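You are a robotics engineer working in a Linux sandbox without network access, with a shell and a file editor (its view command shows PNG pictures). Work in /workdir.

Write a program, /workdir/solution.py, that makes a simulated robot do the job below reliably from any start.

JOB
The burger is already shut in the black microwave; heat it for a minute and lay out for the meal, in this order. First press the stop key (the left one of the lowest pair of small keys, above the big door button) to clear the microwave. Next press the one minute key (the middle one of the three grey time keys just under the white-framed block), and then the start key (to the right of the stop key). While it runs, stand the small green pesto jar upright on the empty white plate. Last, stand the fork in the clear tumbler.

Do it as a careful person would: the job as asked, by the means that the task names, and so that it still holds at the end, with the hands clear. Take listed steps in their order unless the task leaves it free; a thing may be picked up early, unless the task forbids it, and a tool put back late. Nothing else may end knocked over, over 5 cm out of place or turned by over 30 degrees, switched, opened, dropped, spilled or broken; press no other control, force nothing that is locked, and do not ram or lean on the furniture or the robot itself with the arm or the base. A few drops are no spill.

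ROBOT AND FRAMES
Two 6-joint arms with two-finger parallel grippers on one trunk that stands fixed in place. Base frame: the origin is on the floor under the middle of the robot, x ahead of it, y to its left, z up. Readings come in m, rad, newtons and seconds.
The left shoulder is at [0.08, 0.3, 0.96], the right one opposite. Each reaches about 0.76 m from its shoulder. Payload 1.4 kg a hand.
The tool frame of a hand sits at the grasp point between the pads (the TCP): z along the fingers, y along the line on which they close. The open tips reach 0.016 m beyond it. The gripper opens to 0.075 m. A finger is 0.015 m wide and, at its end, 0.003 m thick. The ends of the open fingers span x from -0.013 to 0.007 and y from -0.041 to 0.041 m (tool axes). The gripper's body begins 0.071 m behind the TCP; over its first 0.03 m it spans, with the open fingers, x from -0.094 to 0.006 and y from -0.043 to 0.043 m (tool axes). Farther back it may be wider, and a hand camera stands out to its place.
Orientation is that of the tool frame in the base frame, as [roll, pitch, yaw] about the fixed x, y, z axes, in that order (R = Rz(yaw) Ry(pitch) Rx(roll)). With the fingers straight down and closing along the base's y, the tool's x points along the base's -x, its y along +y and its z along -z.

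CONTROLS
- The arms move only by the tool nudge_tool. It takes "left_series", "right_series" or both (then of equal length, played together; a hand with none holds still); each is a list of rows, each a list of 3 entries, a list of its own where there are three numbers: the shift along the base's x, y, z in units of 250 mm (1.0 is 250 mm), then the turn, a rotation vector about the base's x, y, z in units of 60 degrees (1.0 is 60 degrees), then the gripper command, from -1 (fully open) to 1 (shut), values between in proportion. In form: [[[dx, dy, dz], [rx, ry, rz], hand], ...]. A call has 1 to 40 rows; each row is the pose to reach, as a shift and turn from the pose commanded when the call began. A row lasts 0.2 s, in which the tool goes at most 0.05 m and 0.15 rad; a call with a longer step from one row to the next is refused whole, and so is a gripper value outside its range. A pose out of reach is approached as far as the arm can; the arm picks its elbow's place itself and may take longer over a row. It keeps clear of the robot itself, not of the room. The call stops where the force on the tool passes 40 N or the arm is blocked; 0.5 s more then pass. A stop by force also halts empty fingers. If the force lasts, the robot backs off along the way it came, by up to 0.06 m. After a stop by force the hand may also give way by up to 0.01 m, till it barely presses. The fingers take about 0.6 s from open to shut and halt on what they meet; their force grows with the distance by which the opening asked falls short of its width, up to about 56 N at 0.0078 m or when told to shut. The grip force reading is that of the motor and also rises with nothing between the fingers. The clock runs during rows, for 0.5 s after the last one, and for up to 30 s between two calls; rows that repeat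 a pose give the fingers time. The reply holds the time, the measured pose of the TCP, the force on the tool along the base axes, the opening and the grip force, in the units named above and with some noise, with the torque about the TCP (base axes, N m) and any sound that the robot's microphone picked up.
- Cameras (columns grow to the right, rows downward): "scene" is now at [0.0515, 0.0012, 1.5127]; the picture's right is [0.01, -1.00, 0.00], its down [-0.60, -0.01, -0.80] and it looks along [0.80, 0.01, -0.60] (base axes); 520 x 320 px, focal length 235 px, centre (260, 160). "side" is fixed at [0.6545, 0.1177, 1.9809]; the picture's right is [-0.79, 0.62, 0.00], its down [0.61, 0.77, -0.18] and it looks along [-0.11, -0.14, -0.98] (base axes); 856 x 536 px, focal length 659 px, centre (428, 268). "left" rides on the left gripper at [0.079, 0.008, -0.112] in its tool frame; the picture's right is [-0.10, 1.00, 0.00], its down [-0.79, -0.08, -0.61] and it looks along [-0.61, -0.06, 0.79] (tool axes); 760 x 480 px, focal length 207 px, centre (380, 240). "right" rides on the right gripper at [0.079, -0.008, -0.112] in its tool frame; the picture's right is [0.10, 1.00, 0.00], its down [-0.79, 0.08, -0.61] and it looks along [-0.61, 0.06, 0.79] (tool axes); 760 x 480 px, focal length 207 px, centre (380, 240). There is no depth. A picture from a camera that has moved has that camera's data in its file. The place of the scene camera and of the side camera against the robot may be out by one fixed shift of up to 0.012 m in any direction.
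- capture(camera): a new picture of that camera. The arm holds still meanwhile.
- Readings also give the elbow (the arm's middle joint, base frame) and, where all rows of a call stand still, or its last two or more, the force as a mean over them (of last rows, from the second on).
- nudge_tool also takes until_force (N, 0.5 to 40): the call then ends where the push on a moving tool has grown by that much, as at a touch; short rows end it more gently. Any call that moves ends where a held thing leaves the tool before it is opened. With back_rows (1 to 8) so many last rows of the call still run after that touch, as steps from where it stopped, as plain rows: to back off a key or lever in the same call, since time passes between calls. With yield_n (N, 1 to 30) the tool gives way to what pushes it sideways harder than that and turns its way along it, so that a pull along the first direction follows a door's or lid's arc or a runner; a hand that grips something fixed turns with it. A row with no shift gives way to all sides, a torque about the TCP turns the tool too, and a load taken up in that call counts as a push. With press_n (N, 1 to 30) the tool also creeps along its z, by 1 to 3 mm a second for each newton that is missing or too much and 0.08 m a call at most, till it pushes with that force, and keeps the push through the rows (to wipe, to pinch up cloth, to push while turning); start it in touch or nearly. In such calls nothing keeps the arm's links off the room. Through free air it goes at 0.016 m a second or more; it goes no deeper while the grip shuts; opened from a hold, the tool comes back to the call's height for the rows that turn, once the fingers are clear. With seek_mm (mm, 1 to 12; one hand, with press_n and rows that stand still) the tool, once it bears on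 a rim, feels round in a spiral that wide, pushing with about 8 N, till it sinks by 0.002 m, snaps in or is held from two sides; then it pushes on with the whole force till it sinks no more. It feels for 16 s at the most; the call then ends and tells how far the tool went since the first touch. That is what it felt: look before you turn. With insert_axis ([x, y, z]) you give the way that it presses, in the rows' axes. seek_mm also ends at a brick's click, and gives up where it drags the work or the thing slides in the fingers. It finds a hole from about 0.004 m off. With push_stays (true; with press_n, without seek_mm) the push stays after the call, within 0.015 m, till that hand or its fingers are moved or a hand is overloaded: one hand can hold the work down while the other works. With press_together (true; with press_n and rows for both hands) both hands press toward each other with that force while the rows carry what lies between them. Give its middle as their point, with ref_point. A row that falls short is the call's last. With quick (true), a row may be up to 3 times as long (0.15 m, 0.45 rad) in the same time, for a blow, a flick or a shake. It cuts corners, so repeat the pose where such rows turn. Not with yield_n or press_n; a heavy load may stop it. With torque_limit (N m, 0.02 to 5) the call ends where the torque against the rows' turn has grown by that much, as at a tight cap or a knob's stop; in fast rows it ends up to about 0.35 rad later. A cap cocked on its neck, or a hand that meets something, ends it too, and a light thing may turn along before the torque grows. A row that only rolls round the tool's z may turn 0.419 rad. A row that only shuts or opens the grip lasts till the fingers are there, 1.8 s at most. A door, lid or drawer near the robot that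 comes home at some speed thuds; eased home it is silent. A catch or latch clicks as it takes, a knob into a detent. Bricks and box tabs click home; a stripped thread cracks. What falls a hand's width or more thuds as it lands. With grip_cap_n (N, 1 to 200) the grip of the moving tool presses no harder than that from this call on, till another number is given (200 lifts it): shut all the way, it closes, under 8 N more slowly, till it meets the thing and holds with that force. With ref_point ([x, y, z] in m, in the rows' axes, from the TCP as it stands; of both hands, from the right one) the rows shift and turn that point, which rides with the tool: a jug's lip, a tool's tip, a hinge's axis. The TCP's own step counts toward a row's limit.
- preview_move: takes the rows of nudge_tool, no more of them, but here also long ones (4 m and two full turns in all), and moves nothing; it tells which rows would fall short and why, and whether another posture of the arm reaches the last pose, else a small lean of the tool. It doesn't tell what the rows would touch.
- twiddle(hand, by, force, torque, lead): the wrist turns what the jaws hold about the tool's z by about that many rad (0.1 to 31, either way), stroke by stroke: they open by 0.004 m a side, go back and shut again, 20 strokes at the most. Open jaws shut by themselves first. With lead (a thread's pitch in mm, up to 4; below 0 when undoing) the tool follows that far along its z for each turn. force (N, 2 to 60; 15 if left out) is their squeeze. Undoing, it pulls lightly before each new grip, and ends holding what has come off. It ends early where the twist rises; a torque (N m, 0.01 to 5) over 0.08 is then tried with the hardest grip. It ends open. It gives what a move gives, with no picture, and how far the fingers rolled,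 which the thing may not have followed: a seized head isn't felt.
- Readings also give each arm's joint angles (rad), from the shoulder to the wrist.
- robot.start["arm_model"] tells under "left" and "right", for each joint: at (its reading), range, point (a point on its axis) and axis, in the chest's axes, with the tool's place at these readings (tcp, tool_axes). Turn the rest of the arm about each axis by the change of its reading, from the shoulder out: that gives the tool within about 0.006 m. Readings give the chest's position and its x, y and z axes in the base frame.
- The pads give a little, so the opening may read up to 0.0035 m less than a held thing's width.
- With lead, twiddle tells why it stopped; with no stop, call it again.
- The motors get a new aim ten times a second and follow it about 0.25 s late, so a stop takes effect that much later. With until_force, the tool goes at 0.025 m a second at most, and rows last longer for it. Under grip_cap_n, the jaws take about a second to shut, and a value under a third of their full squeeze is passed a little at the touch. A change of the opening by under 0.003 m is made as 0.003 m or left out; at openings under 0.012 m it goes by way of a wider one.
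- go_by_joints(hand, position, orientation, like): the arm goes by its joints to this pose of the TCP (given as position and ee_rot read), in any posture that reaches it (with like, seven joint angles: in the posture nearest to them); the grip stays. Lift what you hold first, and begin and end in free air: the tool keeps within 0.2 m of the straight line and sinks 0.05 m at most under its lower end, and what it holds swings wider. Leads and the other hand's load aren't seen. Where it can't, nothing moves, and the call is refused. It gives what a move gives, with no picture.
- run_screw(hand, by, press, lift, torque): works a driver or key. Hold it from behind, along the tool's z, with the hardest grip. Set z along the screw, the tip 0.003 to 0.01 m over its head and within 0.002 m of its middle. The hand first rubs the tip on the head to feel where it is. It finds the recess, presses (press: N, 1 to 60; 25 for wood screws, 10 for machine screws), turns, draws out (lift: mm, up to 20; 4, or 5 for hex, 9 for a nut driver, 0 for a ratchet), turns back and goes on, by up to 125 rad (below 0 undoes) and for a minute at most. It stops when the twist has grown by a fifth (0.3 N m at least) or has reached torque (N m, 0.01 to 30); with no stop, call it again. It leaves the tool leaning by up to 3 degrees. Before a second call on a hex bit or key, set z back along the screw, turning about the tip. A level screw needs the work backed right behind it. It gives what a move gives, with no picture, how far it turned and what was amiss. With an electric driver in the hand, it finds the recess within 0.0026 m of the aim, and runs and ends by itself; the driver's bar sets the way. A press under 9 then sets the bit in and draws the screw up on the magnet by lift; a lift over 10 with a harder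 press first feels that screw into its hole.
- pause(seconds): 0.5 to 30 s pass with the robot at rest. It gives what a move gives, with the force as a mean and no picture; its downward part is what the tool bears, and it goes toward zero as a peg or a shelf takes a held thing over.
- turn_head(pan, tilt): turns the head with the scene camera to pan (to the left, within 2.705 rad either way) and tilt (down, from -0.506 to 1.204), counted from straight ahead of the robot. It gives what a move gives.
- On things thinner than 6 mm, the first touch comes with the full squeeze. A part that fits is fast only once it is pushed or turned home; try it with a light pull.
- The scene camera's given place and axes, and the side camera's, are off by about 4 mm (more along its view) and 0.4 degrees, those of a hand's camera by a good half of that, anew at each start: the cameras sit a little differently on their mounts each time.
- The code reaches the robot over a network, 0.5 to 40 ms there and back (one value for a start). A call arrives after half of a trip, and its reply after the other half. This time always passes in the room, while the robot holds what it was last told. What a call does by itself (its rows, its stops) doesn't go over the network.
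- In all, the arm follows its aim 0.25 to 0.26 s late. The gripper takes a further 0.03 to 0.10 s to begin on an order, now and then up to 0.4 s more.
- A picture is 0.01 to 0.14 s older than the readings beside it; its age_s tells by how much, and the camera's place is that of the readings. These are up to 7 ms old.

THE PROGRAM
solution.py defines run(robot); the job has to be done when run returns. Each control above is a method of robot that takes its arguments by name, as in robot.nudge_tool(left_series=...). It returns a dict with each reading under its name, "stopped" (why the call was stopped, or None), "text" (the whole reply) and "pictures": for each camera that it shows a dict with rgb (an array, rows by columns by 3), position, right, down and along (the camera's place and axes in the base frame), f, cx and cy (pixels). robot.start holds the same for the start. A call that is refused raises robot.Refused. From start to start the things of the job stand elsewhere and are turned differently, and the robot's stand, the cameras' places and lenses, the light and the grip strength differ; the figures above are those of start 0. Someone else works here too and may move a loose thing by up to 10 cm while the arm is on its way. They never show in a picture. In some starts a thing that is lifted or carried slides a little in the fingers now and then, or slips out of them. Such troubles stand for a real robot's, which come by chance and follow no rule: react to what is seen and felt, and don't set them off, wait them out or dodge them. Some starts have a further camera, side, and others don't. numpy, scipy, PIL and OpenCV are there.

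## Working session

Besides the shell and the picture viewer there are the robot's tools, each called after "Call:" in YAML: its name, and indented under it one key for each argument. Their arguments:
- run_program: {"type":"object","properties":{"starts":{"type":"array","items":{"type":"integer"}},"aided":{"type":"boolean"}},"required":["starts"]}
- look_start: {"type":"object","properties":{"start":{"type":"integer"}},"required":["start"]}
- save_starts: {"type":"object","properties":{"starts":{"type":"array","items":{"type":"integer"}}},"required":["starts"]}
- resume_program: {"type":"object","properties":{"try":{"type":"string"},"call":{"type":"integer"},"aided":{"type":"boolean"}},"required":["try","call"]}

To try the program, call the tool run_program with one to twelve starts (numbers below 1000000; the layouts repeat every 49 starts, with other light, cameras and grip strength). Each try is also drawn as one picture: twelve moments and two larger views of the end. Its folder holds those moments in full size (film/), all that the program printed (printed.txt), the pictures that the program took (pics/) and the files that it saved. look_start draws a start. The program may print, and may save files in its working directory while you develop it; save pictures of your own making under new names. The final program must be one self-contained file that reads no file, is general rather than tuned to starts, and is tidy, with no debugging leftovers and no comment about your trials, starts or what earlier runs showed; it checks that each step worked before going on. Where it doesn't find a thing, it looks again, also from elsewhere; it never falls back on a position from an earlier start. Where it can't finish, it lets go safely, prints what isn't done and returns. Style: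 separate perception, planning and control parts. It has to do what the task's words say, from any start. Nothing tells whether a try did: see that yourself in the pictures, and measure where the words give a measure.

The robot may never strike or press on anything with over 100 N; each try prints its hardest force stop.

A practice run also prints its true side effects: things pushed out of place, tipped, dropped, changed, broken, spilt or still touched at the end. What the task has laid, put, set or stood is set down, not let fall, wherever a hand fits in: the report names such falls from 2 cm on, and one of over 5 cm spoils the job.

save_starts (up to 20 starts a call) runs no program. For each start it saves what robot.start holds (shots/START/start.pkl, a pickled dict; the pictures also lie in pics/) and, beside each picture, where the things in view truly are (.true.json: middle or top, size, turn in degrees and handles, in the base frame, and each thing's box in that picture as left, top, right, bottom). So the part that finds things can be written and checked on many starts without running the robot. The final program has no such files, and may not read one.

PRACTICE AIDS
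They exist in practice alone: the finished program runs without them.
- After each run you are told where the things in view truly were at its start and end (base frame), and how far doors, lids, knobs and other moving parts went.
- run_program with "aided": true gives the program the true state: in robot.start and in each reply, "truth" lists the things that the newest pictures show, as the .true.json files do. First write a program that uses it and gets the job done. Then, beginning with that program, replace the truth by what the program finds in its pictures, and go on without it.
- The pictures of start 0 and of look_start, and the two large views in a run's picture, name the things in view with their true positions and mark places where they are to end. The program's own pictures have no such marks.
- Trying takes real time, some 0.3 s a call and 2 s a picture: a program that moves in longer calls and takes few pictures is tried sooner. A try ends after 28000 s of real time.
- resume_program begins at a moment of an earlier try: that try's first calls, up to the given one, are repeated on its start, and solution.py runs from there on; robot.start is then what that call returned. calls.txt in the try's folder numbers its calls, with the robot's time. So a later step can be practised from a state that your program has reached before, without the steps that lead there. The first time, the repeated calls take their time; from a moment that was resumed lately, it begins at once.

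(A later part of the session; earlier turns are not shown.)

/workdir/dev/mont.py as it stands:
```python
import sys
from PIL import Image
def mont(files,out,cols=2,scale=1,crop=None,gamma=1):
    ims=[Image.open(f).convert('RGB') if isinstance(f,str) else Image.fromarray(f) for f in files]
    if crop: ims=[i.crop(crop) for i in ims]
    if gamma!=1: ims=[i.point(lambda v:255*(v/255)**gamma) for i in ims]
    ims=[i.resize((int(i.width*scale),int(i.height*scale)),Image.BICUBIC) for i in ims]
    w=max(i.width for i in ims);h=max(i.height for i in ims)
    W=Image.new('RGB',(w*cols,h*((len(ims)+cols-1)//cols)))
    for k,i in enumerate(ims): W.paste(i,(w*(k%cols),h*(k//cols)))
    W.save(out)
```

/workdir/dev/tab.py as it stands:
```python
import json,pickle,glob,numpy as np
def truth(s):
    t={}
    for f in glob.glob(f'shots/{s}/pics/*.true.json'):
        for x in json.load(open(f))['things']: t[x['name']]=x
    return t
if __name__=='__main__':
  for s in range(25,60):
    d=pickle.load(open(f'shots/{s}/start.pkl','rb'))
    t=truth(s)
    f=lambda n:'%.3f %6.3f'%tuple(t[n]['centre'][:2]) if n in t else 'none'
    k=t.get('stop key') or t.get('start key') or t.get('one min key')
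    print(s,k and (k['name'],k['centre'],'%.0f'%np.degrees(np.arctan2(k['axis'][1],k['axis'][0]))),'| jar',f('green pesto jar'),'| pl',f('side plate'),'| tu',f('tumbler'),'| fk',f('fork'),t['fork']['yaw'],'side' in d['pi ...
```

```bash
cd /workdir; cat src/b_things.py
```

```text
# ======================================================================================
# Perception: pictures
# ======================================================================================

def blur(image, sigma):
    return cv2.GaussianBlur(image, (0, 0), sigma)


def ramp(values, low, high):
    return np.clip((values - low) / (high - low), 0, 1)


def edge_field(channels, floor=5.0):
    """Direction of edges as a doubled angle, of length 1 where they stand clear of the grain."""
    across, down = (cv2.Sobel(channels, cv2.CV_32F, *axis) for axis in ((1, 0), (0, 1)))
    xx, xy, yy = (blur((a * b).sum(axis=2), 0.7) for a, b in ((across, across), (across, down), (down, down)))
    strength = xx + yy
    return np.dstack([yy - xx, -2 * xy]) / (strength + floor * np.percentile(strength[::3, ::3], 30) + 1e-4)[..., None]


def line_field(shade):
    """The same for thin dark lines; along bright ones it is negative."""
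    xx, xy, yy = (cv2.Sobel(shade, cv2.CV_32F, *order) for order in ((2, 0), (1, 1), (0, 2)))
    strength = np.hypot(yy - xx, 2 * xy)
    return np.dstack([yy - xx, -2 * xy]) / np.hypot(strength, 4 * np.percentile(strength[::3, ::3], 30) + 1e-2)[..., None]


class View:
    """A picture with its pinhole camera. That of a hand may be tilted about `pivot`, its TCP."""

    def __init__(self, picture, pivot=None):
        self.rgb = np.asarray(picture["rgb"], np.float32)
        self.grey = self.rgb.mean(axis=2)
        self.position = np.array(picture["position"], float)
        self.axes = np.array([picture["right"], picture["down"], picture["along"]], float)
        self.focal = float(picture["f"])
        self.centre = np.array([picture["cx"], picture["cy"]]) - 0.5
        self.pivot = pivot
        self.free = np.ones(self.grey.shape, np.float32)    # 0 where the robot hides the room

    def project(self, points):
        local = (points - self.position) @ self.axes.T
        return local[..., :2] / np.maximum(local[..., 2:], 1e-3) * self.focal + self.centre

    def project_placed(self, points, places, turns):
        """Columns and rows (places x points) of a thing's points with the thing at each place and turn."""
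        poses = self.axes @ np.dstack([turns, places - self.position])
        local = poses.reshape(-1, 4).astype(np.float32) @ np.c_[points, np.ones(len(points))].T.astype(np.float32)
        scale = self.focal / np.maximum(local[2::3], 1e-3)
        return local[0::3] * scale + float(self.centre[0]), local[1::3] * scale + float(self.centre[1])

    def ray(self, pixel):
        return (np.asarray(pixel) - self.centre) / self.focal @ self.axes[:2] + self.axes[2]

    def sample(self, image, points, border=cv2.BORDER_CONSTANT):
        return cv2.remap(image, self.project(points).astype(np.float32), None, cv2.INTER_LINEAR, borderMode=border)

    def shows(self, points):
        pixels = self.project(points)
        return ((pixels > 0) & (pixels < self.grey.shape[::-1])).all(axis=-1)

    def hide(self, points):
        """Takes the space spanned by these points out of the picture."""
        pixels = np.clip(self.project(points), -3000, 3000).round().astype(np.int32)
        cv2.fillConvexPoly(self.free, cv2.convexHull(pixels), 0)

    @cached_property
    def shades(self):
        """Log brightness and a softer green against blue."""
        logs = np.log(self.rgb + 12)
        return np.dstack([blur(np.log(self.grey + 12), 0.6), 0.5 * blur(logs[..., 1] - logs[..., 2], 1.0)])

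    @cached_property
    def edges(self):
        return edge_field(self.shades) * self.free[..., None]

    @cached_property
    def dark_lines(self):
        return line_field(self.shades[..., 0]) * self.free[..., None]

    @cached_property
    def odd(self):
        """Where something small differs from what lies round it."""
        size = 2 * int(np.clip(0.03 * self.focal / abs(self.position[2] - COUNTER), 8, 50)) + 1
        around = blur(cv2.medianBlur(self.rgb.astype(np.uint8), size).astype(np.float32), 2)
        change = np.log((blur(self.rgb, 0.6) + 12) / (around + 12))
        shade, warmth = change.mean(axis=2), blur(change[..., 0] - change[..., 2], 1.0)
        return ramp(blur(np.hypot(shade, 2.5 * warmth), 0.7), 0.04, 0.14)

    @cached_property
    def colours(self):
        """Maps from 0 to 1 of what each pixel is or is not, judged against the counter's colour."""
        counter = counter_grid(*WORK_AREA, 0.01)
        pixels = self.sample(self.rgb, counter)[self.sample(self.free * (1 - self.odd), counter) > 0.9]
        grey = np.median(pixels, axis=0) if len(pixels) else self.rgb.mean(axis=(0, 1))
        red, green, blue = np.moveaxis((blur(self.rgb, 0.6) + 6) / (grey + 6), 2, 0)
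        tint = blur(np.hypot(np.log(red / green), np.log(blue / green)), 1.0)
        plain = ramp(green, 0.4, 0.55) * ramp(green, 1.8, 1.5) * ramp(tint, 0.28, 0.15)
        maps = dict(odd=self.odd, black=ramp(green, 0.7, 0.45), not_plain=1 - plain, not_bare=1 - plain * (1 - self.odd),
                    not_white=ramp(np.minimum(red, blue), 1.6, 1.25),
                    not_green=1 - ramp(np.log(green / blue), 0.08, 0.25) * ramp(np.log(green / red), -0.02, 0.06))
        return {name: (image * self.free).astype(np.float32) for name, image in maps.items()}


# ======================================================================================
# Perception: jar, plate, tumbler and fork
# ======================================================================================

WORK_AREA = (np.array([0.26, -0.50]), np.array([0.76, 0.52]))   # what the arms reach of a counter


def counter_grid(low, high, step, z=COUNTER):
    x, y = np.meshgrid(np.arange(low[0], high[0], step), np.arange(low[1], high[1], step))
    return np.dstack([x, y, np.full(x.shape, z)])


@dataclass
class Sighting:
    place: np.ndarray       # the middle of the thing's foot; from a hand's camera, as that hand's readings would have it
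    heading: float
    score: float

    @property
    def pose(self):
        return Pose(self.place, turn(np.radians(self.heading) * UP))


class Cue:
    """Lines (n x 3, in mm) of a thing that show in a picture as "edges" or as "dark_lines"."""

    def __init__(self, kind, weight, *lines):
        self.kind, self.weight = kind, weight
        self.points = np.vstack([line[1:] + line[:-1] for line in lines]) / 2000
        self.ahead = self.points + np.vstack([np.diff(line, axis=0) for line in lines]) / 10000

    def keep(self, chosen):
        self.points, self.ahead = self.points[chosen], self.ahead[chosen]

    def match(self, view, places, turns):
        pixels = view.project_placed(self.points, places, turns)
        field = cv2.remap(getattr(view, self.kind), *pixels, cv2.INTER_LINEAR)
        x, y = np.subtract(view.project_placed(self.ahead, places, turns), pixels)
        return ((field[..., 0] * (x * x - y * y) + field[..., 1] * 2 * x * y) / (x * x + y * y + 1e-9)).mean(axis=1)


class Patch:
    """Points (in mm) on or round a thing, to be looked up in one of a picture's colour maps."""

    def __init__(self, colour, weight, *points):
        self.colour, self.weight, self.points = colour, weight, np.vstack(points) / 1000

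    def keep(self, chosen):
        self.points = self.points[chosen]

    def match(self, view, places, turns):
        pixels = view.project_placed(self.points, places, turns)
        return cv2.remap(view.colours[self.colour], *pixels, cv2.INTER_LINEAR).mean(axis=1)


def match_shape(view, shape, places, turns):
    """Scores up to 1 for a shape at each of these places and turns.

    A shape is a list of signs that add to the score, and a list of faults, each of which takes
    up to its weight's share of the score away.
    """
    signs, faults = shape
    score = sum(sign.weight * sign.match(view, places, turns) for sign in signs)
    for fault in faults:
        score = score * (1 - fault.weight * ramp(fault.match(view, places, turns), 0.25, 0.8))
    return score


def arc(radius, z, count, half_angle=180.0):
    """Points of a level circle, about the side (-x) that faces the camera."""
    angles = np.radians(np.linspace(-half_angle, half_angle, count))
    return np.c_[-radius * np.cos(angles), radius * np.sin(angles), np.full(count, z)]


def flanks(profile, count, distance):
    """The two outlines of a round thing with this (radius, z) profile, seen from that far."""
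    radii, heights = np.array(profile, float).T
    z = np.linspace(heights[0], heights[-1], count)
    radius = np.interp(z, heights, radii)
    inward = np.minimum(radius / (1000 * distance), 0.7)
    return [np.c_[-radius * inward, side * radius * np.sqrt(1 - inward ** 2), z] for side in (-1, 1)]


def jar_shape(distance):
    outline = Cue("edges", 0.8, *flanks([(29.5, 4), (29.5, 58), (25, 67)], 15, distance), arc(28.5, 1, 13, 75),
                  arc(30, 7, 9, 65), arc(30, 52, 9, 65),    # the label's edges
                  *flanks([(25.5, 77), (25.5, 88)], 5, distance), arc(25.5, 89, 13), arc(25.5, 76, 9, 70))
    lid = Patch("black", 0.2, arc(25.5, 79, 5, 50), arc(25.5, 86, 4, 45))
    return [outline, lid], [Patch("not_green", 0.6, arc(28, 60, 9, 60))]


def plate_shape(distance):
    return [Cue("edges", 1.0, arc(99.5, 19, 49))], [Patch("not_white", 0.8, arc(88, 17, 16), arc(55, 9, 10))]


def tumbler_shape(distance):
    outline = Cue("edges", 0.5, *flanks([(35.5, 8), (39, 84)], 11, distance), arc(39, 92, 25), arc(35, 0, 9, 70))
    inside = Patch("not_plain", 0.7, arc(28, 91, 9), arc(36, 60, 5, 60), arc(35, 25, 5, 60), arc(48, 0, 7, 100))
    return [outline, Cue("dark_lines", 0.5, arc(38.5, 91, 41))], [inside]


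FORK_SPINE = np.array([     # along, half width, height (mm), from the handle's end to the tines' tips
    (-97, 5.0, 3), (-88, 5.5, 3), (-27, 4.2, 8), (0, 3.2, 11), (14, 3.0, 11), (21, 4.8, 10), (30, 9.5, 7),
    (38, 11.8, 5), (50, 12.0, 3), (65, 11.5, 5), (80, 11.0, 11), (97, 10.5, 21)])


def fork_line(start, end, count, share=0.0):
    """Points along the fork, at this share of its half width from the middle."""
    along = np.linspace(start, end, count)
    width, z = (np.interp(along, FORK_SPINE[:, 0], column) for column in FORK_SPINE.T[1:])
    return np.c_[along, share * width, z]


FORK_HULL = np.vstack([fork_line(-97, 97, 14, side) for side in (-1, 1)]) / 1000


def fork_outline(weight):
    lines = [fork_line(-92, 97, 40, side) for side in (-1, 1)] + [fork_line(58, 97, 7, side / 3) for side in (-1, 1)]
    return Cue("edges", weight, *lines, arc(5.6, 3, 11, 70) - [91.7, 0, 0])


def fork_shape():
    body = [fork_line(-95, 45, 30)] + [fork_line(28, 94, 12, share) for share in (-0.9, -0.3, 0.3, 0.9)]
    beside = [fork_line(-96, 97, 12, side) + [0, 15 * side, 0] for side in (-1, 1)]
    beyond = [np.c_[along, np.zeros(3), np.full(3, z)] for along, z in (([-112, -120, -128], 3), ([114, 122, 130], 21))]
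    return ([fork_outline(0.6), Patch("odd", 0.4, *body)],
            [Patch("not_bare", 0.6, side) for side in beside] + [Patch("not_bare", 0.3, *beyond)])


def part_in_view(view, shape, pose):
    """The shape less those points of its signs that are hidden or out of the picture in this pose."""
    room = cv2.erode(view.free, np.ones((9, 9)), borderValue=0)
    for sign in shape[0]:
        shown = view.sample(room, pose.carry(sign.points)[None])[0] > 0.5
        if shown.mean() > 0.3:
            sign.keep(shown)
    return shape


def best_trial(merit, cover, counts):
    """Maximises a batch function near zero, with a cloud of trials that shrinks round the best ones."""
    random, mean = np.random.default_rng(0), np.zeros(len(cover))
    for count in counts:
        trials = random.multivariate_normal(mean, cover, count)
        best = trials[np.argsort(merit(trials))[-30:]]
        mean, cover = best.mean(axis=0), 1.2 * np.cov(best.T) + 0.2 * cover
    return mean


def fit_shape(view, shape, place, heading, z, swing=0.0, leash=np.inf, depth=0.009):
    """Fine fit from a place that is good to about `leash`; the heading is free by about `swing` degrees.

    A hand is truly a few degrees and millimetres off its readings, so in its pictures the thing
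    may also seem tilted, and higher or lower than z by about `depth`.
    """
    pivot, loose = (place, 0.0) if view.pivot is None else (view.pivot, 1.0)

    def judge(trials):
        seeming = place + trials[:, :3] * [1, 1, loose]
        tilts = turn(trials[:, 3:] * [loose, loose, 0])
        truly = pivot + np.einsum("nji,nj->ni", tilts, seeming - pivot)
        doubt = ((truly[:, 2] - z) / depth) ** 2 + ((trials[:, 3:5] / 0.045) ** 2).sum(axis=1)
        doubt += (((truly - place) / leash) ** 2).sum(axis=1)
        headings = heading + swing * trials[:, 5]
        score = match_shape(view, shape, seeming, tilts @ turn(np.radians(headings)[:, None] * UP))
        return score - 0.004 * doubt, truly, headings

    sight = np.r_[0.05 * loose * (place - view.position), 0, 0, 0]
    cover = np.diag([0.006, 0.006, 0.004, 0.04, 0.04, 1]) ** 2 + np.outer(sight, sight)
    best = best_trial(lambda trials: judge(trials)[0], cover, [1500, 700] + [300] * 11 if loose else [400] + [150] * 6)
    score, truly, headings = judge(best[None])
    return Sighting(truly[0], headings[0], float(score[0]))


def search_area(near, reach):
    return WORK_AREA if near is None else (near[:2] - reach, near[:2] + reach)


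def best_spots(scores, places):
    """Indices of the best score and of up to two rivals elsewhere."""
    left, found = scores.copy(), []
    while not found or (len(found) < 3 and left.max() > 0.75 * scores.max()):
        found.append(left.argmax())
        left[apart(places, places[found[-1]]) < 0.03] = -1
    return found


def find_round(view, make_shape, near, reach, z):
    """The best match for an upright round thing that stands at height z."""
    heights = [z] if view.pivot is None else z + np.linspace(-0.024, 0.024, 9)
    places = np.vstack([counter_grid(*search_area(near, reach), 0.005, height).reshape(-1, 3) for height in heights])
    places = places[view.shows(places + 0.03 * UP)]
    if len(places) == 0:
        return Sighting(view.position, 0.0, 0.0)
    facing = turn(np.radians(heading_of(places - view.position))[:, None] * UP)
    shape = make_shape(apart(places, view.position).mean())
    scores = np.concatenate([match_shape(view, shape, places[i:i + 500], facing[i:i + 500])
                             for i in range(0, len(places), 500)])
    fits = [fit_shape(view, make_shape(apart(place, view.position)), place, heading_of(place - view.position), z)
            for place in places[best_spots(scores, places)]]
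    return max(fits, key=lambda fit: fit.score)


def track_round(view, make_shape, place, leash=np.inf):
    """A round thing on the counter near where it was last seen; a part of it in view will do."""
    facing = heading_of(place - view.position)
    shape = part_in_view(view, make_shape(apart(place, view.position)), Pose(place, turn(np.radians(facing) * UP)))
    return fit_shape(view, shape, place, facing, COUNTER, leash=leash)


def bareness(view, place):
    """The share of the counter round this place that shows bare."""
    disc = place + np.vstack([arc(radius, 0, radius // 2) for radius in (10, 25, 40, 55, 70)]) / 1000
    return view.sample(view.free - view.colours["not_bare"], disc[None]).mean()


def hull_mask(shape, pixels):
    return cv2.fillConvexPoly(np.zeros(shape, np.float32), cv2.convexHull(pixels.round().astype(np.int32)), 1)


def counter_span(bare):
    """What the main bare stretch in the middle of a view from above spans: the counter less its edge."""
    solid = cv2.morphologyEx((bare > 0.5).astype(np.uint8), cv2.MORPH_OPEN, np.ones((5, 5)))
    labels = cv2.connectedComponents(solid, connectivity=4)[1]
    middle = np.outer(*(np.hanning(size) ** 2 for size in bare.shape)) * solid
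    sizes = np.bincount(labels.ravel(), middle.ravel())
    main = sizes > 0.4 * sizes.max()
    return hull_mask(bare.shape, np.argwhere(main[labels])[:, ::-1]) if main.any() else np.zeros_like(bare)


def find_fork(view, tumbler, near, reach):
    """The best match for the fork lying flat; its heading points to the tines."""
    step, half = 0.002, 60
    low, high = search_area(near, reach)
    grid = counter_grid(low - half * step, high + half * step, step, COUNTER + 0.007)
    glass = hull_mask(view.grey.shape, view.project(tumbler + np.vstack([arc(44, 94, 13), arc(42, 0, 13)]) / 1000))
    odd = view.sample(view.colours["odd"] * (1 - 0.8 * glass), grid)
    bare = view.sample(np.maximum(view.free - view.colours["not_bare"], 0.9 * glass), grid)
    odd *= counter_span(bare)
    places = grid[half:-half, half:-half].reshape(-1, 3) - 0.007 * UP
    y, x = 1000 * step * np.mgrid[-half:half + 1, -half:half + 1]
    headings, scores = np.arange(0, 180, 5.0), []
    for cos, sin, _ in map(level, headings):
        along, across = x * cos + y * sin, y * cos - x * sin
        bars = [((np.abs(along) < 97) & (np.abs(across - offset) < 5)).astype(np.float32) for offset in (0, -21, 21)]
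        middle, left, right = (cv2.matchTemplate(image, bar / bar.sum(), cv2.TM_CCORR).ravel()
                               for image, bar in zip((odd, bare, bare), bars))
        scores.append(middle * np.minimum(left, right) * (left + right))
    turned, scores = headings[np.argmax(scores, axis=0)], np.max(scores, axis=0)
    fits = [fit_shape(view, fork_shape(), places[spot], turned[spot] + flip, COUNTER, 3.0)
            for spot in best_spots(scores, places) for flip in (0, 180)]
    best = max(fits, key=lambda fit: fit.score)
    return replace(track_fork(view, best), score=best.score)


def track_fork(view, fork, leash=0.008):
    """The fork, either way round, near where it was last seen and whatever lies beside it."""
    guesses = [Sighting(at_height(fork.place, COUNTER), fork.heading + flip, 0.0) for flip in (0, 180)]
    fits = [fit_shape(view, part_in_view(view, (fork_shape()[0], []), guess.pose), guess.place, guess.heading, COUNTER, 3.0, leash, 0.002)
            for guess in guesses]
    best = max(fits, key=lambda fit: fit.score)
    return replace(best, place=at_height(best.place, COUNTER))


def fit_pose(view, shape, pose, pivot, spread):
    """The best score and pose near this one; `spread` is the play along and about the pivot's axes."""
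    start = pose.seen_from(pivot)

    def judge(trials):
        turns = turn(trials[:, 3:])
        places, turns = pivot.carry(trials[:, :3] + turns @ start.position), pivot.axes @ turns @ start.axes
        return match_shape(view, shape, places, turns) - 0.004 * ((trials / spread) ** 2).sum(axis=1), places, turns

    best = best_trial(lambda trials: judge(trials)[0], np.diag(np.square(spread)), [1000, 500] + [250] * 8)
    score, places, turns = judge(best[None])
    return float(score[0]), Pose(places[0], turns[0])


def find_held_jar(view, hand, held):
    """The pose in tool axes of a jar that was held at `held` and may have slid down between the pads."""
    fits = []
    for slide in np.arange(0, 0.05, 0.012):
        pose = hand.then(held.shifted(-slide * held.axes[:, 2]))
        shape = part_in_view(view, (jar_shape(0.13)[0], []), pose)
        fits.append(fit_pose(view, shape, pose, Pose(hand.position, pose.axes), [0.003, 0.002, 0.006, 0.04, 0.05, 0.01]))
    score, pose = max(fits, key=lambda fit: fit[0])
    slide = pose.seen_from(hand.then(held)).position[2]
    return held.shifted(slide * held.axes[:, 2]) if score > 0.4 and abs(slide) > 0.005 else held


def find_held_fork(view, hand, held):
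    """The same for a fork, which may have slid along itself or swung about the pads."""
    fits = []
    for slide, swing in [(0, 0), (-0.012, 0), (0.012, 0), (0.024, 0), (0, -0.4), (0, -0.8), (0, 0.4)]:
        pose = hand.then(Pose(np.zeros(3), turn([0, swing, 0])).then(held.shifted(slide * held.axes[:, 0] * np.sign(held.axes[0, 0]))))
        shape = part_in_view(view, ([fork_outline(1.0)], []), pose)
        score, pose = fit_pose(view, shape, pose, hand, [0.004, 0.001, 0.002, 0.04, 0.12 if swing else 0.02, 0.015])
        fits.append((score - 5 * abs(slide) - 0.2 * bool(swing), pose.seen_from(hand)))
    score, pose = max(fits, key=lambda fit: fit[0])
    return pose if score > 0.45 and np.abs(pose.carry(FORK_HULL) - held.carry(FORK_HULL)).max() > 0.01 else held


def find_standing_fork(view, tumbler, tines_down):
    """The score of the best match for the fork leaning in the tumbler, toward any side."""
    low_end, scores = FORK_SPINE[-1 if tines_down else 0] * [0.001, 0, 0.001], []
    for toward, spin in product(range(0, 360, 30), (0, 180)):
        axes = Rotation.from_euler("ZYX", [toward, 120 if tines_down else -60, spin], degrees=True).as_matrix()
        foot = Pose(tumbler + TUMBLER_FLOOR * UP - 0.026 * level(toward), axes)
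        pose = foot.shifted(-axes @ low_end)
        scores.append(fit_pose(view, ([fork_outline(1.0)], []), pose, foot, [0.005, 0.007, 0.005, 0.6, 0.08, 0.12])[0])
    return max(scores)


# ======================================================================================
# Perception: the robot's own hand
# ======================================================================================

FINGER_COVER = np.array([     # mm in tool axes, y outward from the pad
    (x, y, z) for z, xs, ys in ((18, (-13, 6), (-1, 5)), (-18, (-27, 6), (-1, 15)), (-58, (-67, 6), (-1, 27))) for x in xs for y in ys])


def hand_view(picture, tcp, axes, opening):
    """A hand camera's picture, with the hand itself left out."""
    view = View(picture, tcp)
    covers = [(FINGER_COVER + [0, 500 * opening, 0]) * [1, side, 1] for side in (-1, 1)]
    for cover in covers + [np.array([(4, -60, -48), (4, 60, -48), (4, -40, -110), (4, 40, -110)])]:
        view.hide(tcp + cover @ axes.T / 1000)
    return view


FINGER_OUTSIDE = np.array([(-17, 12.1), (-9.6, 8.9), (-1.5, 7.1), (7.7, 5.5), (17.5, 3.6)])     # mm: z, out from the pad
FINGER_INSIDE_NEAR = np.array([(-17, -5.8), (-9.1, -4.6), (-0.5, -3.1), (9.1, -1.2), (14.3, 0), (17, 0.3)])
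FINGER_INSIDE_FAR = np.array([(-19.7, -10.5), (-3.5, -6.5), (1.2, -5.4), (6.2, -3.1), (14.6, 0), (17.2, 1.5)])


def camera_offset(looks):
    """How far a hand camera sits off its given place, in tool axes, by where its open fingers show.

    Each look is (picture, tcp, tool axes, opening).
    """
    def outline(picture, tcp, axes, opening):
        near = np.sign((picture["position"] - tcp) @ axes[:, 1])
        z, lines = np.linspace(-15, 17, 17), []
        for side, inside in ((near, FINGER_INSIDE_NEAR), (-near, FINGER_INSIDE_FAR)):
            edges = [np.c_[np.full(len(z), 4), side * (500 * opening + np.interp(z, *edge.T)), z] for edge in (FINGER_OUTSIDE, inside)]
            lines += edges + [np.linspace(edges[0][-1], edges[1][-1], 3) + [0, 0, 0.5]]
        return Cue("edges", 1.0, *lines)

    fits = [(View(look[0]), outline(*look), *look[1:3]) for look in looks]

    def merit(offsets):
        seen = [cue.match(view, tcp - offsets @ axes.T, np.tile(axes, (len(offsets), 1, 1))) for view, cue, tcp, axes in fits]
        return np.mean(seen, axis=0) - 0.004 * ((offsets / 0.0025) ** 2).sum(axis=1)

    offset = best_trial(merit, np.eye(3) * 0.003 ** 2, [1000] + [200] * 7)
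    return offset, float(merit(offset[None])[0])
```

```bash
cd /workdir; cat src/c_panel.py
```

```text
# ======================================================================================
# Perception: the microwave's panel
# ======================================================================================

# Places on the panel are in mm: to the right of and down from the one minute key.
KEYS = {"stop": (-20.4, 69.8), "one minute": (0.0, -0.7), "start": (19.2, 69.4)}
DISPLAY_HEIGHT = 0.23       # over the counter
DIGITS = [(-13.1, -83.7), (-5.6, -83.7), (4.8, -83.7), (12.2, -83.7)]
SEGMENTS = np.array([(0.4, -4.6), (2.5, -2.3), (2.1, 2.3), (-0.4, 4.6), (-2.5, 2.3), (-2.1, -2.3), (0, 0)])
GLYPHS = {" ": "", "0": "abcdef", "1": "bc", "2": "abdeg", "3": "abcdg", "4": "bcfg", "5": "acdfg", "6": "acdefg",
          "7": "abc", "9": "abcdfg"}    # no 8: a blurred 0 looks like one
PANEL_SPAN = (-40, -106, 40, 98)
PANEL_PATCHES = np.array([(u, v) for u in (-20, 20) for v in (-88, -68, -46, -27, -8, 24, 52, 72)])
PANEL_BOXES = [     # left, top, right, bottom, shade
    (-31.8, -97.3, 31.6, -69.6, 65), (-24.4, -92.4, 24, -73.8, 28),                         # display
    (-31.6, -62.6, 32, -47, 65), (-24, -58, -12, -51.4, 90), (12, -58, 27, -51.4, 90),      # top keys
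    (-31.7, -41.7, 32, -11.6, 180), (-30.1, -40.1, 30.4, -13.2, 32),                        # white-framed block
    (-31, -27.4, 31, -25.8, 150), (-10, -28, 10, -25.2, 100),
    (-27, -36.4, -13, -33, 90), (-5, -38, 6, -31, 75), (16, -38, 25, -31, 75),
    (-28, -22.5, -12, -15, 75), (-5, -22.5, 5, -15, 75), (16, -22.5, 26, -15, 75),
    (-31.6, -8, 31.6, 21.8, 65), (-26.5, -3, -15, 0.8, 100), (-4.5, -3, 5, 0.8, 100),       # time and power keys
    (15.5, -3, 27, 0.8, 100), (-11.5, 12.5, 12, 16.5, 100),
    (-32.4, 26.6, 31, 56.6, 65), (-26.5, 47.4, -6.5, 51, 95), (7.5, 47.4, 26.5, 51, 95),    # lower keys
    (-32.4, 62.2, -8.4, 77.4, 160), (-30.8, 63.8, -10, 75.8, 35), (-25, 65.4, -15.6, 74.2, 75),     # stop
    (7.2, 61.8, 31.2, 77, 160), (8.8, 63.4, 29.5, 75.2, 35), (12, 65, 26, 73.8, 75),        # start
    (16, 81.8, 30.5, 92.2, 85)]


@dataclass
class Panel:
    origin: np.ndarray
    axes: np.ndarray        # rows: right, down, inward
    score: float = 0.0

    def point(self, u, v, depth=0.0):
        return self.origin + np.stack(np.broadcast_arrays(u, v, depth), -1) @ self.axes / 1000

    def locate(self, point):
        return 1000 * self.axes @ (point - self.origin)


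def upright_panel(origin, heading):
    return Panel(origin, np.array([level(heading - 90), -UP, level(heading)]))


def panel_grid(step, pad=0):
    left, top, right, bottom = PANEL_SPAN
    return np.meshgrid(np.arange(left - pad, right + pad + 1e-6, step), np.arange(top - pad, bottom + pad + 1e-6, step))


def even_contrast(image, fine, coarse):
    detail = blur(image, fine) - blur(image, coarse)
    return detail / np.sqrt(blur(detail ** 2, 2 * coarse) + 9)


@cache
def panel_drawing(step, fine, coarse):
    u, v = panel_grid(step)
    drawing = np.full(u.shape, 20, np.float32)
    for left, top, right, bottom, shade in PANEL_BOXES:
        across = ramp(np.minimum(u - left, right - u), -step / 2, step / 2)
        drawing += (shade - drawing) * across * ramp(np.minimum(v - top, bottom - v), -step / 2, step / 2)
    return even_contrast(drawing, fine, coarse)


def best_match(image, template):
    """Where the template fits best, to a fraction of a pixel, and how well."""
    scores = cv2.matchTemplate(image, template, cv2.TM_CCOEFF_NORMED)
    row, column = np.unravel_index(scores.argmax(), scores.shape)
    place = np.array([column, row], float)
    if 0 < row < scores.shape[0] - 1 and 0 < column < scores.shape[1] - 1:
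        for axis, (a, b, c) in enumerate((scores[row, column - 1:column + 2], scores[row - 1:row + 2, column])):
            place[axis] += (a - c) / (2 * (a - 2 * b + c) - 1e-9)
    return place, float(scores[row, column])


def search_panel(view, guesses, pad):
    """The best of these guesses, each slid within its own plane by up to `pad` mm."""
    step, grey, found = 2.0, blur(view.grey, 0.6), []
    for guess in guesses:
        face = even_contrast(view.sample(grey, guess.point(*panel_grid(step, pad))), 1, 4)
        place, score = best_match(face, panel_drawing(step, 1, 4))
        found.append(Panel(guess.point(*(place * step - pad)), guess.axes, score))
    return max(found, key=lambda panel: panel.score)


def find_panel(view):
    """The panel from afar, under its glowing display; None if there is no such glow."""
    red, green, blue = np.moveaxis(view.rgb, 2, 0)
    glow = (green > 1.4 * blue + 10) & (green > red) & (green > 80) & (cv2.medianBlur(view.rgb.astype(np.uint8), 15)[..., 1] < 80)
    guesses = []
    for pixel in cv2.connectedComponentsWithStats(cv2.dilate(glow.astype(np.uint8), np.ones((3, 5))))[3][1:]:
        ray = view.ray(pixel)
        origin = view.position + ray * (COUNTER + DISPLAY_HEIGHT - view.position[2]) / ray[2] + DIGITS[0][1] / 1000 * UP
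        if ray[2] < 0 and apart(origin, view.position) < 1.05:
            guesses += [upright_panel(origin, heading_of(ray) + slant) for slant in (-25, 0, 25)]
    return search_panel(view, guesses, 16) if guesses else None


def refine_panel(view, panel):
    """Fits all six degrees of freedom to the places where the panel's patches show from near."""
    step, half = 0.5, 32
    drawing = panel_drawing(step, 2, 10)
    for pad in (6, 2):
        face = even_contrast(view.sample(view.grey, panel.point(*panel_grid(step, pad))), 1.5, 10)
        wide = half + 2 * int(pad / step)
        matches = [best_match(face[y - half:y + wide, x - half:x + wide], drawing[y - half:y + half, x - half:x + half])
                   for x, y in ((PANEL_PATCHES - PANEL_SPAN[:2]) / step).astype(int)]
        pixels = view.project(panel.point(*(PANEL_PATCHES + [place * step - pad for place, _ in matches]).T))
        weights = ramp(np.array([score for _, score in matches]), 0.35, 0.75)

        def moved(change, start=panel):
            return Panel(start.origin + change[:3] / 1000, start.axes @ turn(change[3:] / 100).T)

        def misfit(change):
            errors = view.project(moved(change).point(*PANEL_PATCHES.T)) - pixels
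            return np.r_[(errors * weights[:, None]).ravel(), 0.01 * change]

        panel = moved(least_squares(misfit, np.zeros(6), loss="cauchy", f_scale=0.7).x)
        fitting = np.linalg.norm(view.project(panel.point(*PANEL_PATCHES.T)) - pixels, axis=1) < 1.5
        panel.score = float(np.mean(weights * fitting))
    return panel


def track_panel(view, panel):
    """The panel in a hand's picture, from a place that may be a few centimetres and degrees off."""
    fit = refine_panel(view, panel)
    if fit.score < 0.7:
        heading = heading_of(panel.axes[2])
        guesses = [upright_panel(panel.point(0, 0, depth), heading + slant)
                   for depth in range(-48, 49, 12) for slant in (-24, -12, 0, 12, 24)]
        found = refine_panel(view, refine_panel(view, search_panel(view, guesses, 60)))
        fit = max(fit, found, key=lambda candidate: candidate.score)
    return fit


def read_minutes(view, panel):
    """The two characters that the display shows before its colon."""
    lit = np.array([[segment in segments for segment in "abcdefg"] for segments in GLYPHS.values()])
    shifts = np.stack(np.meshgrid(*[np.linspace(-1.2, 1.2, 9)] * 2), -1).reshape(-1, 1, 2)
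    spots = shifts + (np.array(DIGITS)[:, None] + SEGMENTS).reshape(-1, 2)
    glow = view.sample(view.rgb[..., 1] - 0.7 * view.rgb[..., 2], panel.point(spots[..., 0], spots[..., 1]))
    glow = ramp(glow, np.percentile(glow, 5), np.percentile(glow, 98) + 1).reshape(-1, 4, 1, 7)
    errors = ((glow - lit) ** 2).sum(axis=3)
    best = errors[errors.min(axis=2).sum(axis=1).argmin()]
    return "".join(list(GLYPHS)[index] for index in best.argmin(axis=1)[:2])
```

```bash
cd /workdir; cp -r src src_ctx5; cat dev/sum.sh dev/lg.sh dev/show.py; ls runs | tail -12; ls runs/015*180*; dev/lg.sh 15:180 '.' 70
```

```text
#!/bin/bash
# sum.sh run -> one-line-ish summary per start
for d in $(printf "/workdir/runs/%03d_start*" $1); do f=$d/log.txt; s=${d##*start}
echo "== $s(L$((s%49))) t$(grep -E '^[0-9]' $f | tail -1 | cut -d' ' -f1) push$(grep -c 'push R' $f) keys:$(grep plan_key_axes $f | sed -E 's/.*plan_key_axes //; s/one minute/m/; s/ \(-?[0-9]+ /(/; s/ room //' | tail -3 | tr '\n' ' ') $(grep plan_spare $f | sed 's/.*spot/spare/') $(grep plan_fork_grip $f | sed -E 's/.*ForkGrip//; s/tines_down=//; s/tilt=//; s/lean=//' | tr -d '\n ') stand$(grep find_standing $f | sed 's/.*fork//' | tr -d '\n')"
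grep -E 'PRINT [^D]|SLID|EXC|leant|stopped in|left the tool' $f | sed -E 's/ d\(.*lag[-0-9]*//; s/; the commanded.*//' | cut -c1-150 | head -${2:-5}
done
#!/bin/bash
# lg.sh run:start from_regex [n]  -> compact log
r=${1%%:*}; s=${1##*:}; f=$(printf "/workdir/runs/%03d_start%s/log.txt" $r $s)
sed -n "/$2/,\$p" $f | head -${3:-40} | sed -E 's/find_round |track_round |find_fork |track_fork /f /; s/ForkGrip//; s/^ +//; s/[a-z_]+\///; s/; the commanded.*//; s/approached as far as the arm can: //; s/ \(1 is at the shoulder\)//; s/ yaw/ y/; s/([0-9])\.[0-9]([ )])/\1\2/g' | cut -c1-190
import sys,pickle,glob; sys.path[:0]=['/workdir','/workdir/dev']
import numpy as np,cv2
exec(''.join(open(f).read() for f in sorted(glob.glob('/workdir/src/*.py'))))
from mont import mont
def rundir(r):
    a,b=r.split(':'); return glob.glob(f'/workdir/runs/{int(a):03d}_start{b}')[0]
_c={}
def log(r):
    if r not in _c: _c.clear(); _c[r]=pickle.load(open(rundir(r)+'/log.pkl','rb'))
    return _c[r]
def pose(l,h): return Pose(np.array(l['last'][h+'_position']),Rotation.from_euler('xyz',l['last'][h+'_ee_rot']).as_matrix())
def mkview(l,r=None):
    if l['cam'] in('scene','side'):
        v=View(l['pic'])
        for h in('left','right'):
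            a=Arm.__new__(Arm); a.side=h; a.machine=type('M',(),dict(readings=l['last']))
            for p in a.parts(): v.hide(p)
        return v
    h=l['cam']; p=dict(l['pic']); P=pose(l,h)
    if r:
        import re
        o=re.findall(r'camera_offset \((.*?)\)',open(rundir(r)+'/log.txt').read())[h=='right']
        p['position']=p['position']+P.axes@np.array(o.split(),float)/1000
    return hand_view(p,*P,l['last'][h+'_gripper_width'])
def image(l,r=None,mask=False):
    v=mkview(l,r); im=(255*(v.rgb/255)**.75).astype(np.uint8)
    if mask: im[v.free<.5,2]=160
    for n,p,h,sc in l.get('seen',[]):
        sh=fork_shape() if n=='fork' else {'g':jar_shape,'s':plate_shape,'t':tumbler_shape}[n[0]](apart(p,v.position))
        for q in v.project(p+sh[0][0].points[::2]@turn(np.radians(h)*UP).T):
            if abs(q).max()<2000: cv2.circle(im,tuple(q.round().astype(int)),0,(255,0,0),-1)
    if l['cam']=='scene': im=cv2.resize(im[40:290,60:456],(760,480),interpolation=cv2.INTER_CUBIC)
    return im
if __name__=='__main__':
    # show.py cols scale run:start i j k run:start i ...
    ims=[]
    for a in sys.argv[3:]:
        if ':' in a: r=a
        else:
            im=image(log(r)[int(a.rstrip('m'))],r,a.endswith('m')); cv2.putText(im,r+' #'+a,(5,470),0,.7,(255,255,0),2); ims.append(im)
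    mont(ims,'/workdir/m1.png',int(sys.argv[1]),float(sys.argv[2]))
014_start183
014_start184
014_start194
014_start195
015_start165
015_start180
015_start201
015_start202
015_start203
015_start206
015_start207
015_start211
calls.txt
film
film.png
log.pkl
log.txt
pics
printed.txt
solution.py
2 park L n11 d(-145 282 116) p(161 580 1149) F(1 3 5) w75 lag-0 R n11 d(62 131 165) p(300 -331 1199) F(-1 -1 3) w75 lag-0
#0 camera_offset (1 1 2) 0.79
#1 camera_offset (1 2 -2) 0.77
4 look
#2 f scene e plate 0.98 (516 -117 900) err(-1 3)
#3 f scene sto jar 0.77 (555 -358 900) err(1 -1)
#4 f scene tumbler 0.43 (552 189 900) err(-1 7)
#5 f scene sto jar 0.77 (555 -358 900) err(1 -1)
8 travel R n14 d(298 -52 -98) p(594 -382 1099) F(-5 0 -1) w0 lag-2
#7 track_panel 0.91 tip(21 -33 -130)
#8 track_panel 0.90 tip(21 -34 -130) '17'
#8 plan_key_axes stop (-32 14 61) room 23
#8 plan_key_axes start (-32 17 76) room 17
#8 plan_key_axes stop (-32 14 61) room 23
12 push R n6 d(113 10 -100) p(709 -370 1003) F(-8 0 -0) w0 lag2
#9 track_panel 0.81 tip(-26 61 -25) '17'
13 push R n2 d(11 -8 -6) p(721 -377 1000) F(-6 1 -1) w0 lag5
#10 track_panel 0.73 tip(-24 64 -12) '17'
14 push R n1 d(5 -5 -3) p(726 -383 997) F(-11 2 -1) w0 lag5
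#11 track_panel 0.67 tip(-19 67 -5) '17'
16 push R n1 d(2 -0 -0) p(729 -384 997) F(-7 -0 0) w0 lag6
#12 track_panel 0.64 tip(-20 67 -2) '17'
18 push R n6 d(-26 7 22) p(705 -379 1007) F(10 -1 -0) w0 lag-7 heard: click
#12 plan_key_axes one minute (-32 6 96) room 39
21 push R n7 d(-8 -17 46) p(694 -394 1067) F(-7 1 1) w0 lag7
#13 track_panel 0.93 tip(0 -5 -29) '17'
22 push R n2 d(14 -4 -2) p(708 -398 1064) F(-9 2 -1) w0 lag6
#14 track_panel 0.94 tip(0 -1 -14) '17'
23 push R n1 d(7 -1 0) p(715 -400 1062) F(-7 1 -1) w0 lag4
#15 track_panel 0.94 tip(0 -0 -7) '17'
23 push R n1 d(3 -1 1) p(719 -402 1066) F(-7 1 0) w0 lag6
#16 track_panel 0.93 tip(0 -3 -2) '17'
25 push R n6 d(-26 7 18) p(698 -397 1070) F(8 -0 0) w0 lag-8 heard: click
#17 track_panel 0.96 tip(4 -6 -24) ' 1'
#17 plan_key_axes start (-32 5 76) room 3
27 push R n5 d(0 -15 -83) p(694 -409 1006) F(-6 1 2) w0 lag11
#18 track_panel 0.94 tip(13 55 -25) ' 1'
28 push R n2 d(11 -8 -10) p(707 -416 1012) F(-8 1 4) w0 lag28
TRUE green pesto jar (560 -360 946) y -111 tilt 9 [0.898, 0.993]
#19 track_panel 0.95 tip(15 48 -11) ' 1'
30 push R n2 d(5 -4 -17) p(713 -423 1026) F(-5 2 7) w0 lag59 the right wrist leant on something, up to 8 N
TRUE green pesto jar (564 -364 947) y -110 tilt 15 [0.896, 0.998]
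PRINT Setback: the arm is held up on its way to the keys.
31 set_fingers R n2 d(0 0 0) p(713 -423 1026) F(-6 2 7) w0 lag59 the right wrist leant on something, up to 8 N
32 steer R n3 d(-50 31 -1) p(669 -399 1023) F(6 -2 7) w0 lag58 the right wrist leant on something, up to 10 N
TRUE green pesto jar (533 -350 943) y -113 tilt 1 [0.9, 0.987]
35 park R n14 d(-361 63 234) p(301 -329 1205) F(2 1 2) w0 lag5
#20 f scene sto jar 0.79 (531 -350 900) err(-2 -0)
39 travel R n14 d(282 -51 -84) p(578 -382 1114) F(-4 -1 2) w0 lag-1
#21 track_panel 0.92 tip(26 -49 -145) ' 1'
#21 plan_key_axes stop (-32 11 76) room 27
#21 plan_key_axes start (-32 11 76) room 25
#21 plan_key_axes stop (-32 11 76) room 27
42 push R n6 d(130 10 -114) p(708 -371 1003) F(-6 0 -0) w0 lag2
#22 track_panel 0.86 tip(-24 60 -24) ' 1'
44 push R n2 d(10 -7 -6) p(721 -376 999) F(-8 0 -0) w0 lag5
#23 track_panel 0.84 tip(-25 64 -11) ' 1'
45 push R n1 d(4 -5 -3) p(725 -381 995) F(-7 1 1) w0 lag5
#24 track_panel 0.82 tip(-20 68 -4) ' 1'
46 push R n1 d(2 -0 0) p(728 -382 996) F(-7 1 0) w0 lag6
#25 track_panel 0.83 tip(-21 67 -2) ' 1'
48 push R n6 d(-26 7 21) p(704 -378 1003) F(9 -1 -1) w0 lag-8 heard: click
#25 plan_key_axes stop (-32 11 61) room 25
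50 push R n4 d(1 0 -18) p(702 -377 997) F(-10 0 1) w0 lag3
#26 track_panel 0.83 tip(-16 66 -29) '17'
51 push R n2 d(15 -1 -0) p(718 -379 999) F(-11 1 -0) w0 lag6
#27 track_panel 0.81 tip(-20 65 -14) '17'
52 push R n1 d(6 -2 -2) p(725 -379 995) F(-12 2 1) w0 lag5
#28 track_panel 0.67 tip(-22 68 -7) '17'
53 push R n1 d(3 -2 0) p(728 -380 996) F(-10 -0 -1) w0 lag6
```

```bash
cd /workdir; cat dev/t_key.py; cat dev/t_spare.py; for r in 14 15; do dev/sum.sh $r 3; done
```

```text
import sys,pickle,time,glob; sys.path[:0]=['/workdir','/workdir/dev']
exec(''.join(open(f).read() for f in sorted(glob.glob('/workdir/src/*.py'))))
from tab import truth
out=[]
for s in range(49):
    d=pickle.load(open(f'shots/{s}/start.pkl','rb')); T=truth(s); R=Kinematics(d,'right')
    jar=at_height(T['green pesto jar']['centre'],.9)
    for k,n in (('stop','stop key'),('start','start key'),('one minute','one min key')):
        if n in T: pan=upright_panel(np.array(T[n]['centre']),-16); pan=upright_panel(pan.point(-KEYS[k][0],-KEYS[k][1],-1.5),-16); break
    else: continue
    o='%d'%s; ob=[Obstacle(jar,.03,.09)]; t=time.time()
    for k in ('stop','start'):
        a=plan_key_axes(R,pan,k,ob); Q=key_approach(pan,k,a)+[tip_pose(pan.point(*KEYS[k]),a)]
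        c=1000*clearance(np.vstack([swept(Q,0),R.wrist(Q)]),ob); e=Rotation.from_matrix(a).as_euler('ZYZ',degrees=True)
        o+=' %.0f/%.0f%s'%(e[1]-90,e[2],'(%.0f)'%c if c<20 else '')
    out.append(o.replace('/95',''))
print(' | '.join(out),time.time()-t)
from show import *
for r in ('13:134','13:131','13:110','13:145','13:124','13:98','13:99'):
    L=log(r); l=next(l for l in L if l['cam']=='scene'); v=mkview(l); T=L[-1]['truth']
    d=pickle.load(open('/workdir/shots/%d/start.pkl'%(int(r[3:])%49),'rb')); K=Kinematics(d,'right')
    pan=find_panel(v); pan=upright_panel(pan.origin,-16); jar=at_height(l['truth']['green pesto jar']['centre'],.9)
    s=plan_spare_spot(K,pan,jar,partial(bareness,v)); print(r,pan.origin.round(2),jar.round(2),s.round(2),'%.2f'%bareness(v,s),[round(1000*plan_key_axes(K,pan,k,[Obstacle(s,.03,.09)])[1]) for k in KEYS])
== 159(L12) t152.2 push15 keys:stop(6 91)75 m(9 91)68 start(8 90)43  spare (573 -397 900) bare 0.85 (True,0,-5) stand 0.77
== 165(L18) t175.2 push70 keys:stop(15 98)27 stop(18 98)26 m(6 98)57    stand
PRINT Setback: the one minute key did not work.
PRINT Setback: the one minute key did not work.
PRINT Setback: the one minute key did not work.
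== 175(L28) t147.4 push15 keys:stop(7 92)64 m(9 91)64 start(8 91)29  spare (542 -390 900) bare 0.90 (True,10,0) stand 0.69
== 180(L33) t207.0 push73 keys:stop(5 96)77 stop(6 96)67 m(6 97)61  spare (506 -483 900) bare 0.90  stand
PRINT Setback: the one minute key did not work.
67.4 press/push R n2 the right wrist leant on something, up to 8 N
PRINT Setback: the arm is held up on its way to the keys.
== 183(L36) t135.7 push15 keys:stop(13 58)23 m(8 93)26 start(20 73)19  spare (536 -391 900) bare 0.89 (True,15,0) stand 0.80
26.7 carry_jar/steer R n2 in(63 44 24) tilt0/p36 stopped in row 2 (right hand): the held thing left the tool
PRINT Setback: a move was cut short: stopped in row 2 (right hand): the held thing left the tool
== 184(L37) t150.4 push16 keys:stop(8 91)51 m(10 91)88 start(9 91)79  spare (609 -93 900) bare 0.79 (False,0,0) stand 0.68
== 194(L47) t110.5 push15 keys:stop(8 63)26 m(6 98)46 start(14 98)23   (False,15,10) stand 0.78
== 195(L48) t123.3 push15 keys:stop(5 92)142 m(6 92)169 start(6 92)174   (True,0,0) stand 0.70
== 165(L18) t112.5 push15 keys:stop(14 98)26 m(6 98)58 start(11 98)27   (True,30,0) stand 0.84
== 180(L33) t175.1 push33 keys:stop(11 61)25 m(6 96)43 start(17 96)24   (True,0,0)(True,0,0) stand 0.75
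30.1 press/push R n2 the right wrist leant on something, up to 8 N
PRINT Setback: the arm is held up on its way to the keys.
31.0 release/set_fingers R n2 the right wrist leant on something, up to 8 N
== 201(L5) t118.7 push15 keys:stop(20 98)31 m(8 98)46 start(17 98)26   (False,5,0)(False,15,0) stand 0.78
== 202(L6) t110.3 push15 keys:stop(10 74)25 m(8 94)45 start(13 94)24   (True,0,0) stand 0.66
== 203(L7) t111.0 push15 keys:stop(20 98)32 m(8 98)54 start(8 98)22   (False,0,0) stand 0.76
== 206(L10) t110.7 push14 keys:stop(7 96)24 m(5 96)60 start(8 96)24   (True,0,0) stand 0.75
   #26 find_held_jar SLID by(-0 0 -11)
   #27 find_held_jar SLID by(-0 0 -9)
   #28 find_held_jar SLID by(0 -0 10)
== 207(L11) t105.3 push15 keys:stop(16 96)29 m(8 96)50 start(13 96)31   (False,0,5) stand 0.73
== 211(L15) t111.9 push16 keys:stop(10 92)42 m(11 92)86 start(10 92)75   (True,20,10) stand 0.79
   #44 find_held_fork SLID by(-1 1 6) rot(-2 -2 1)
```

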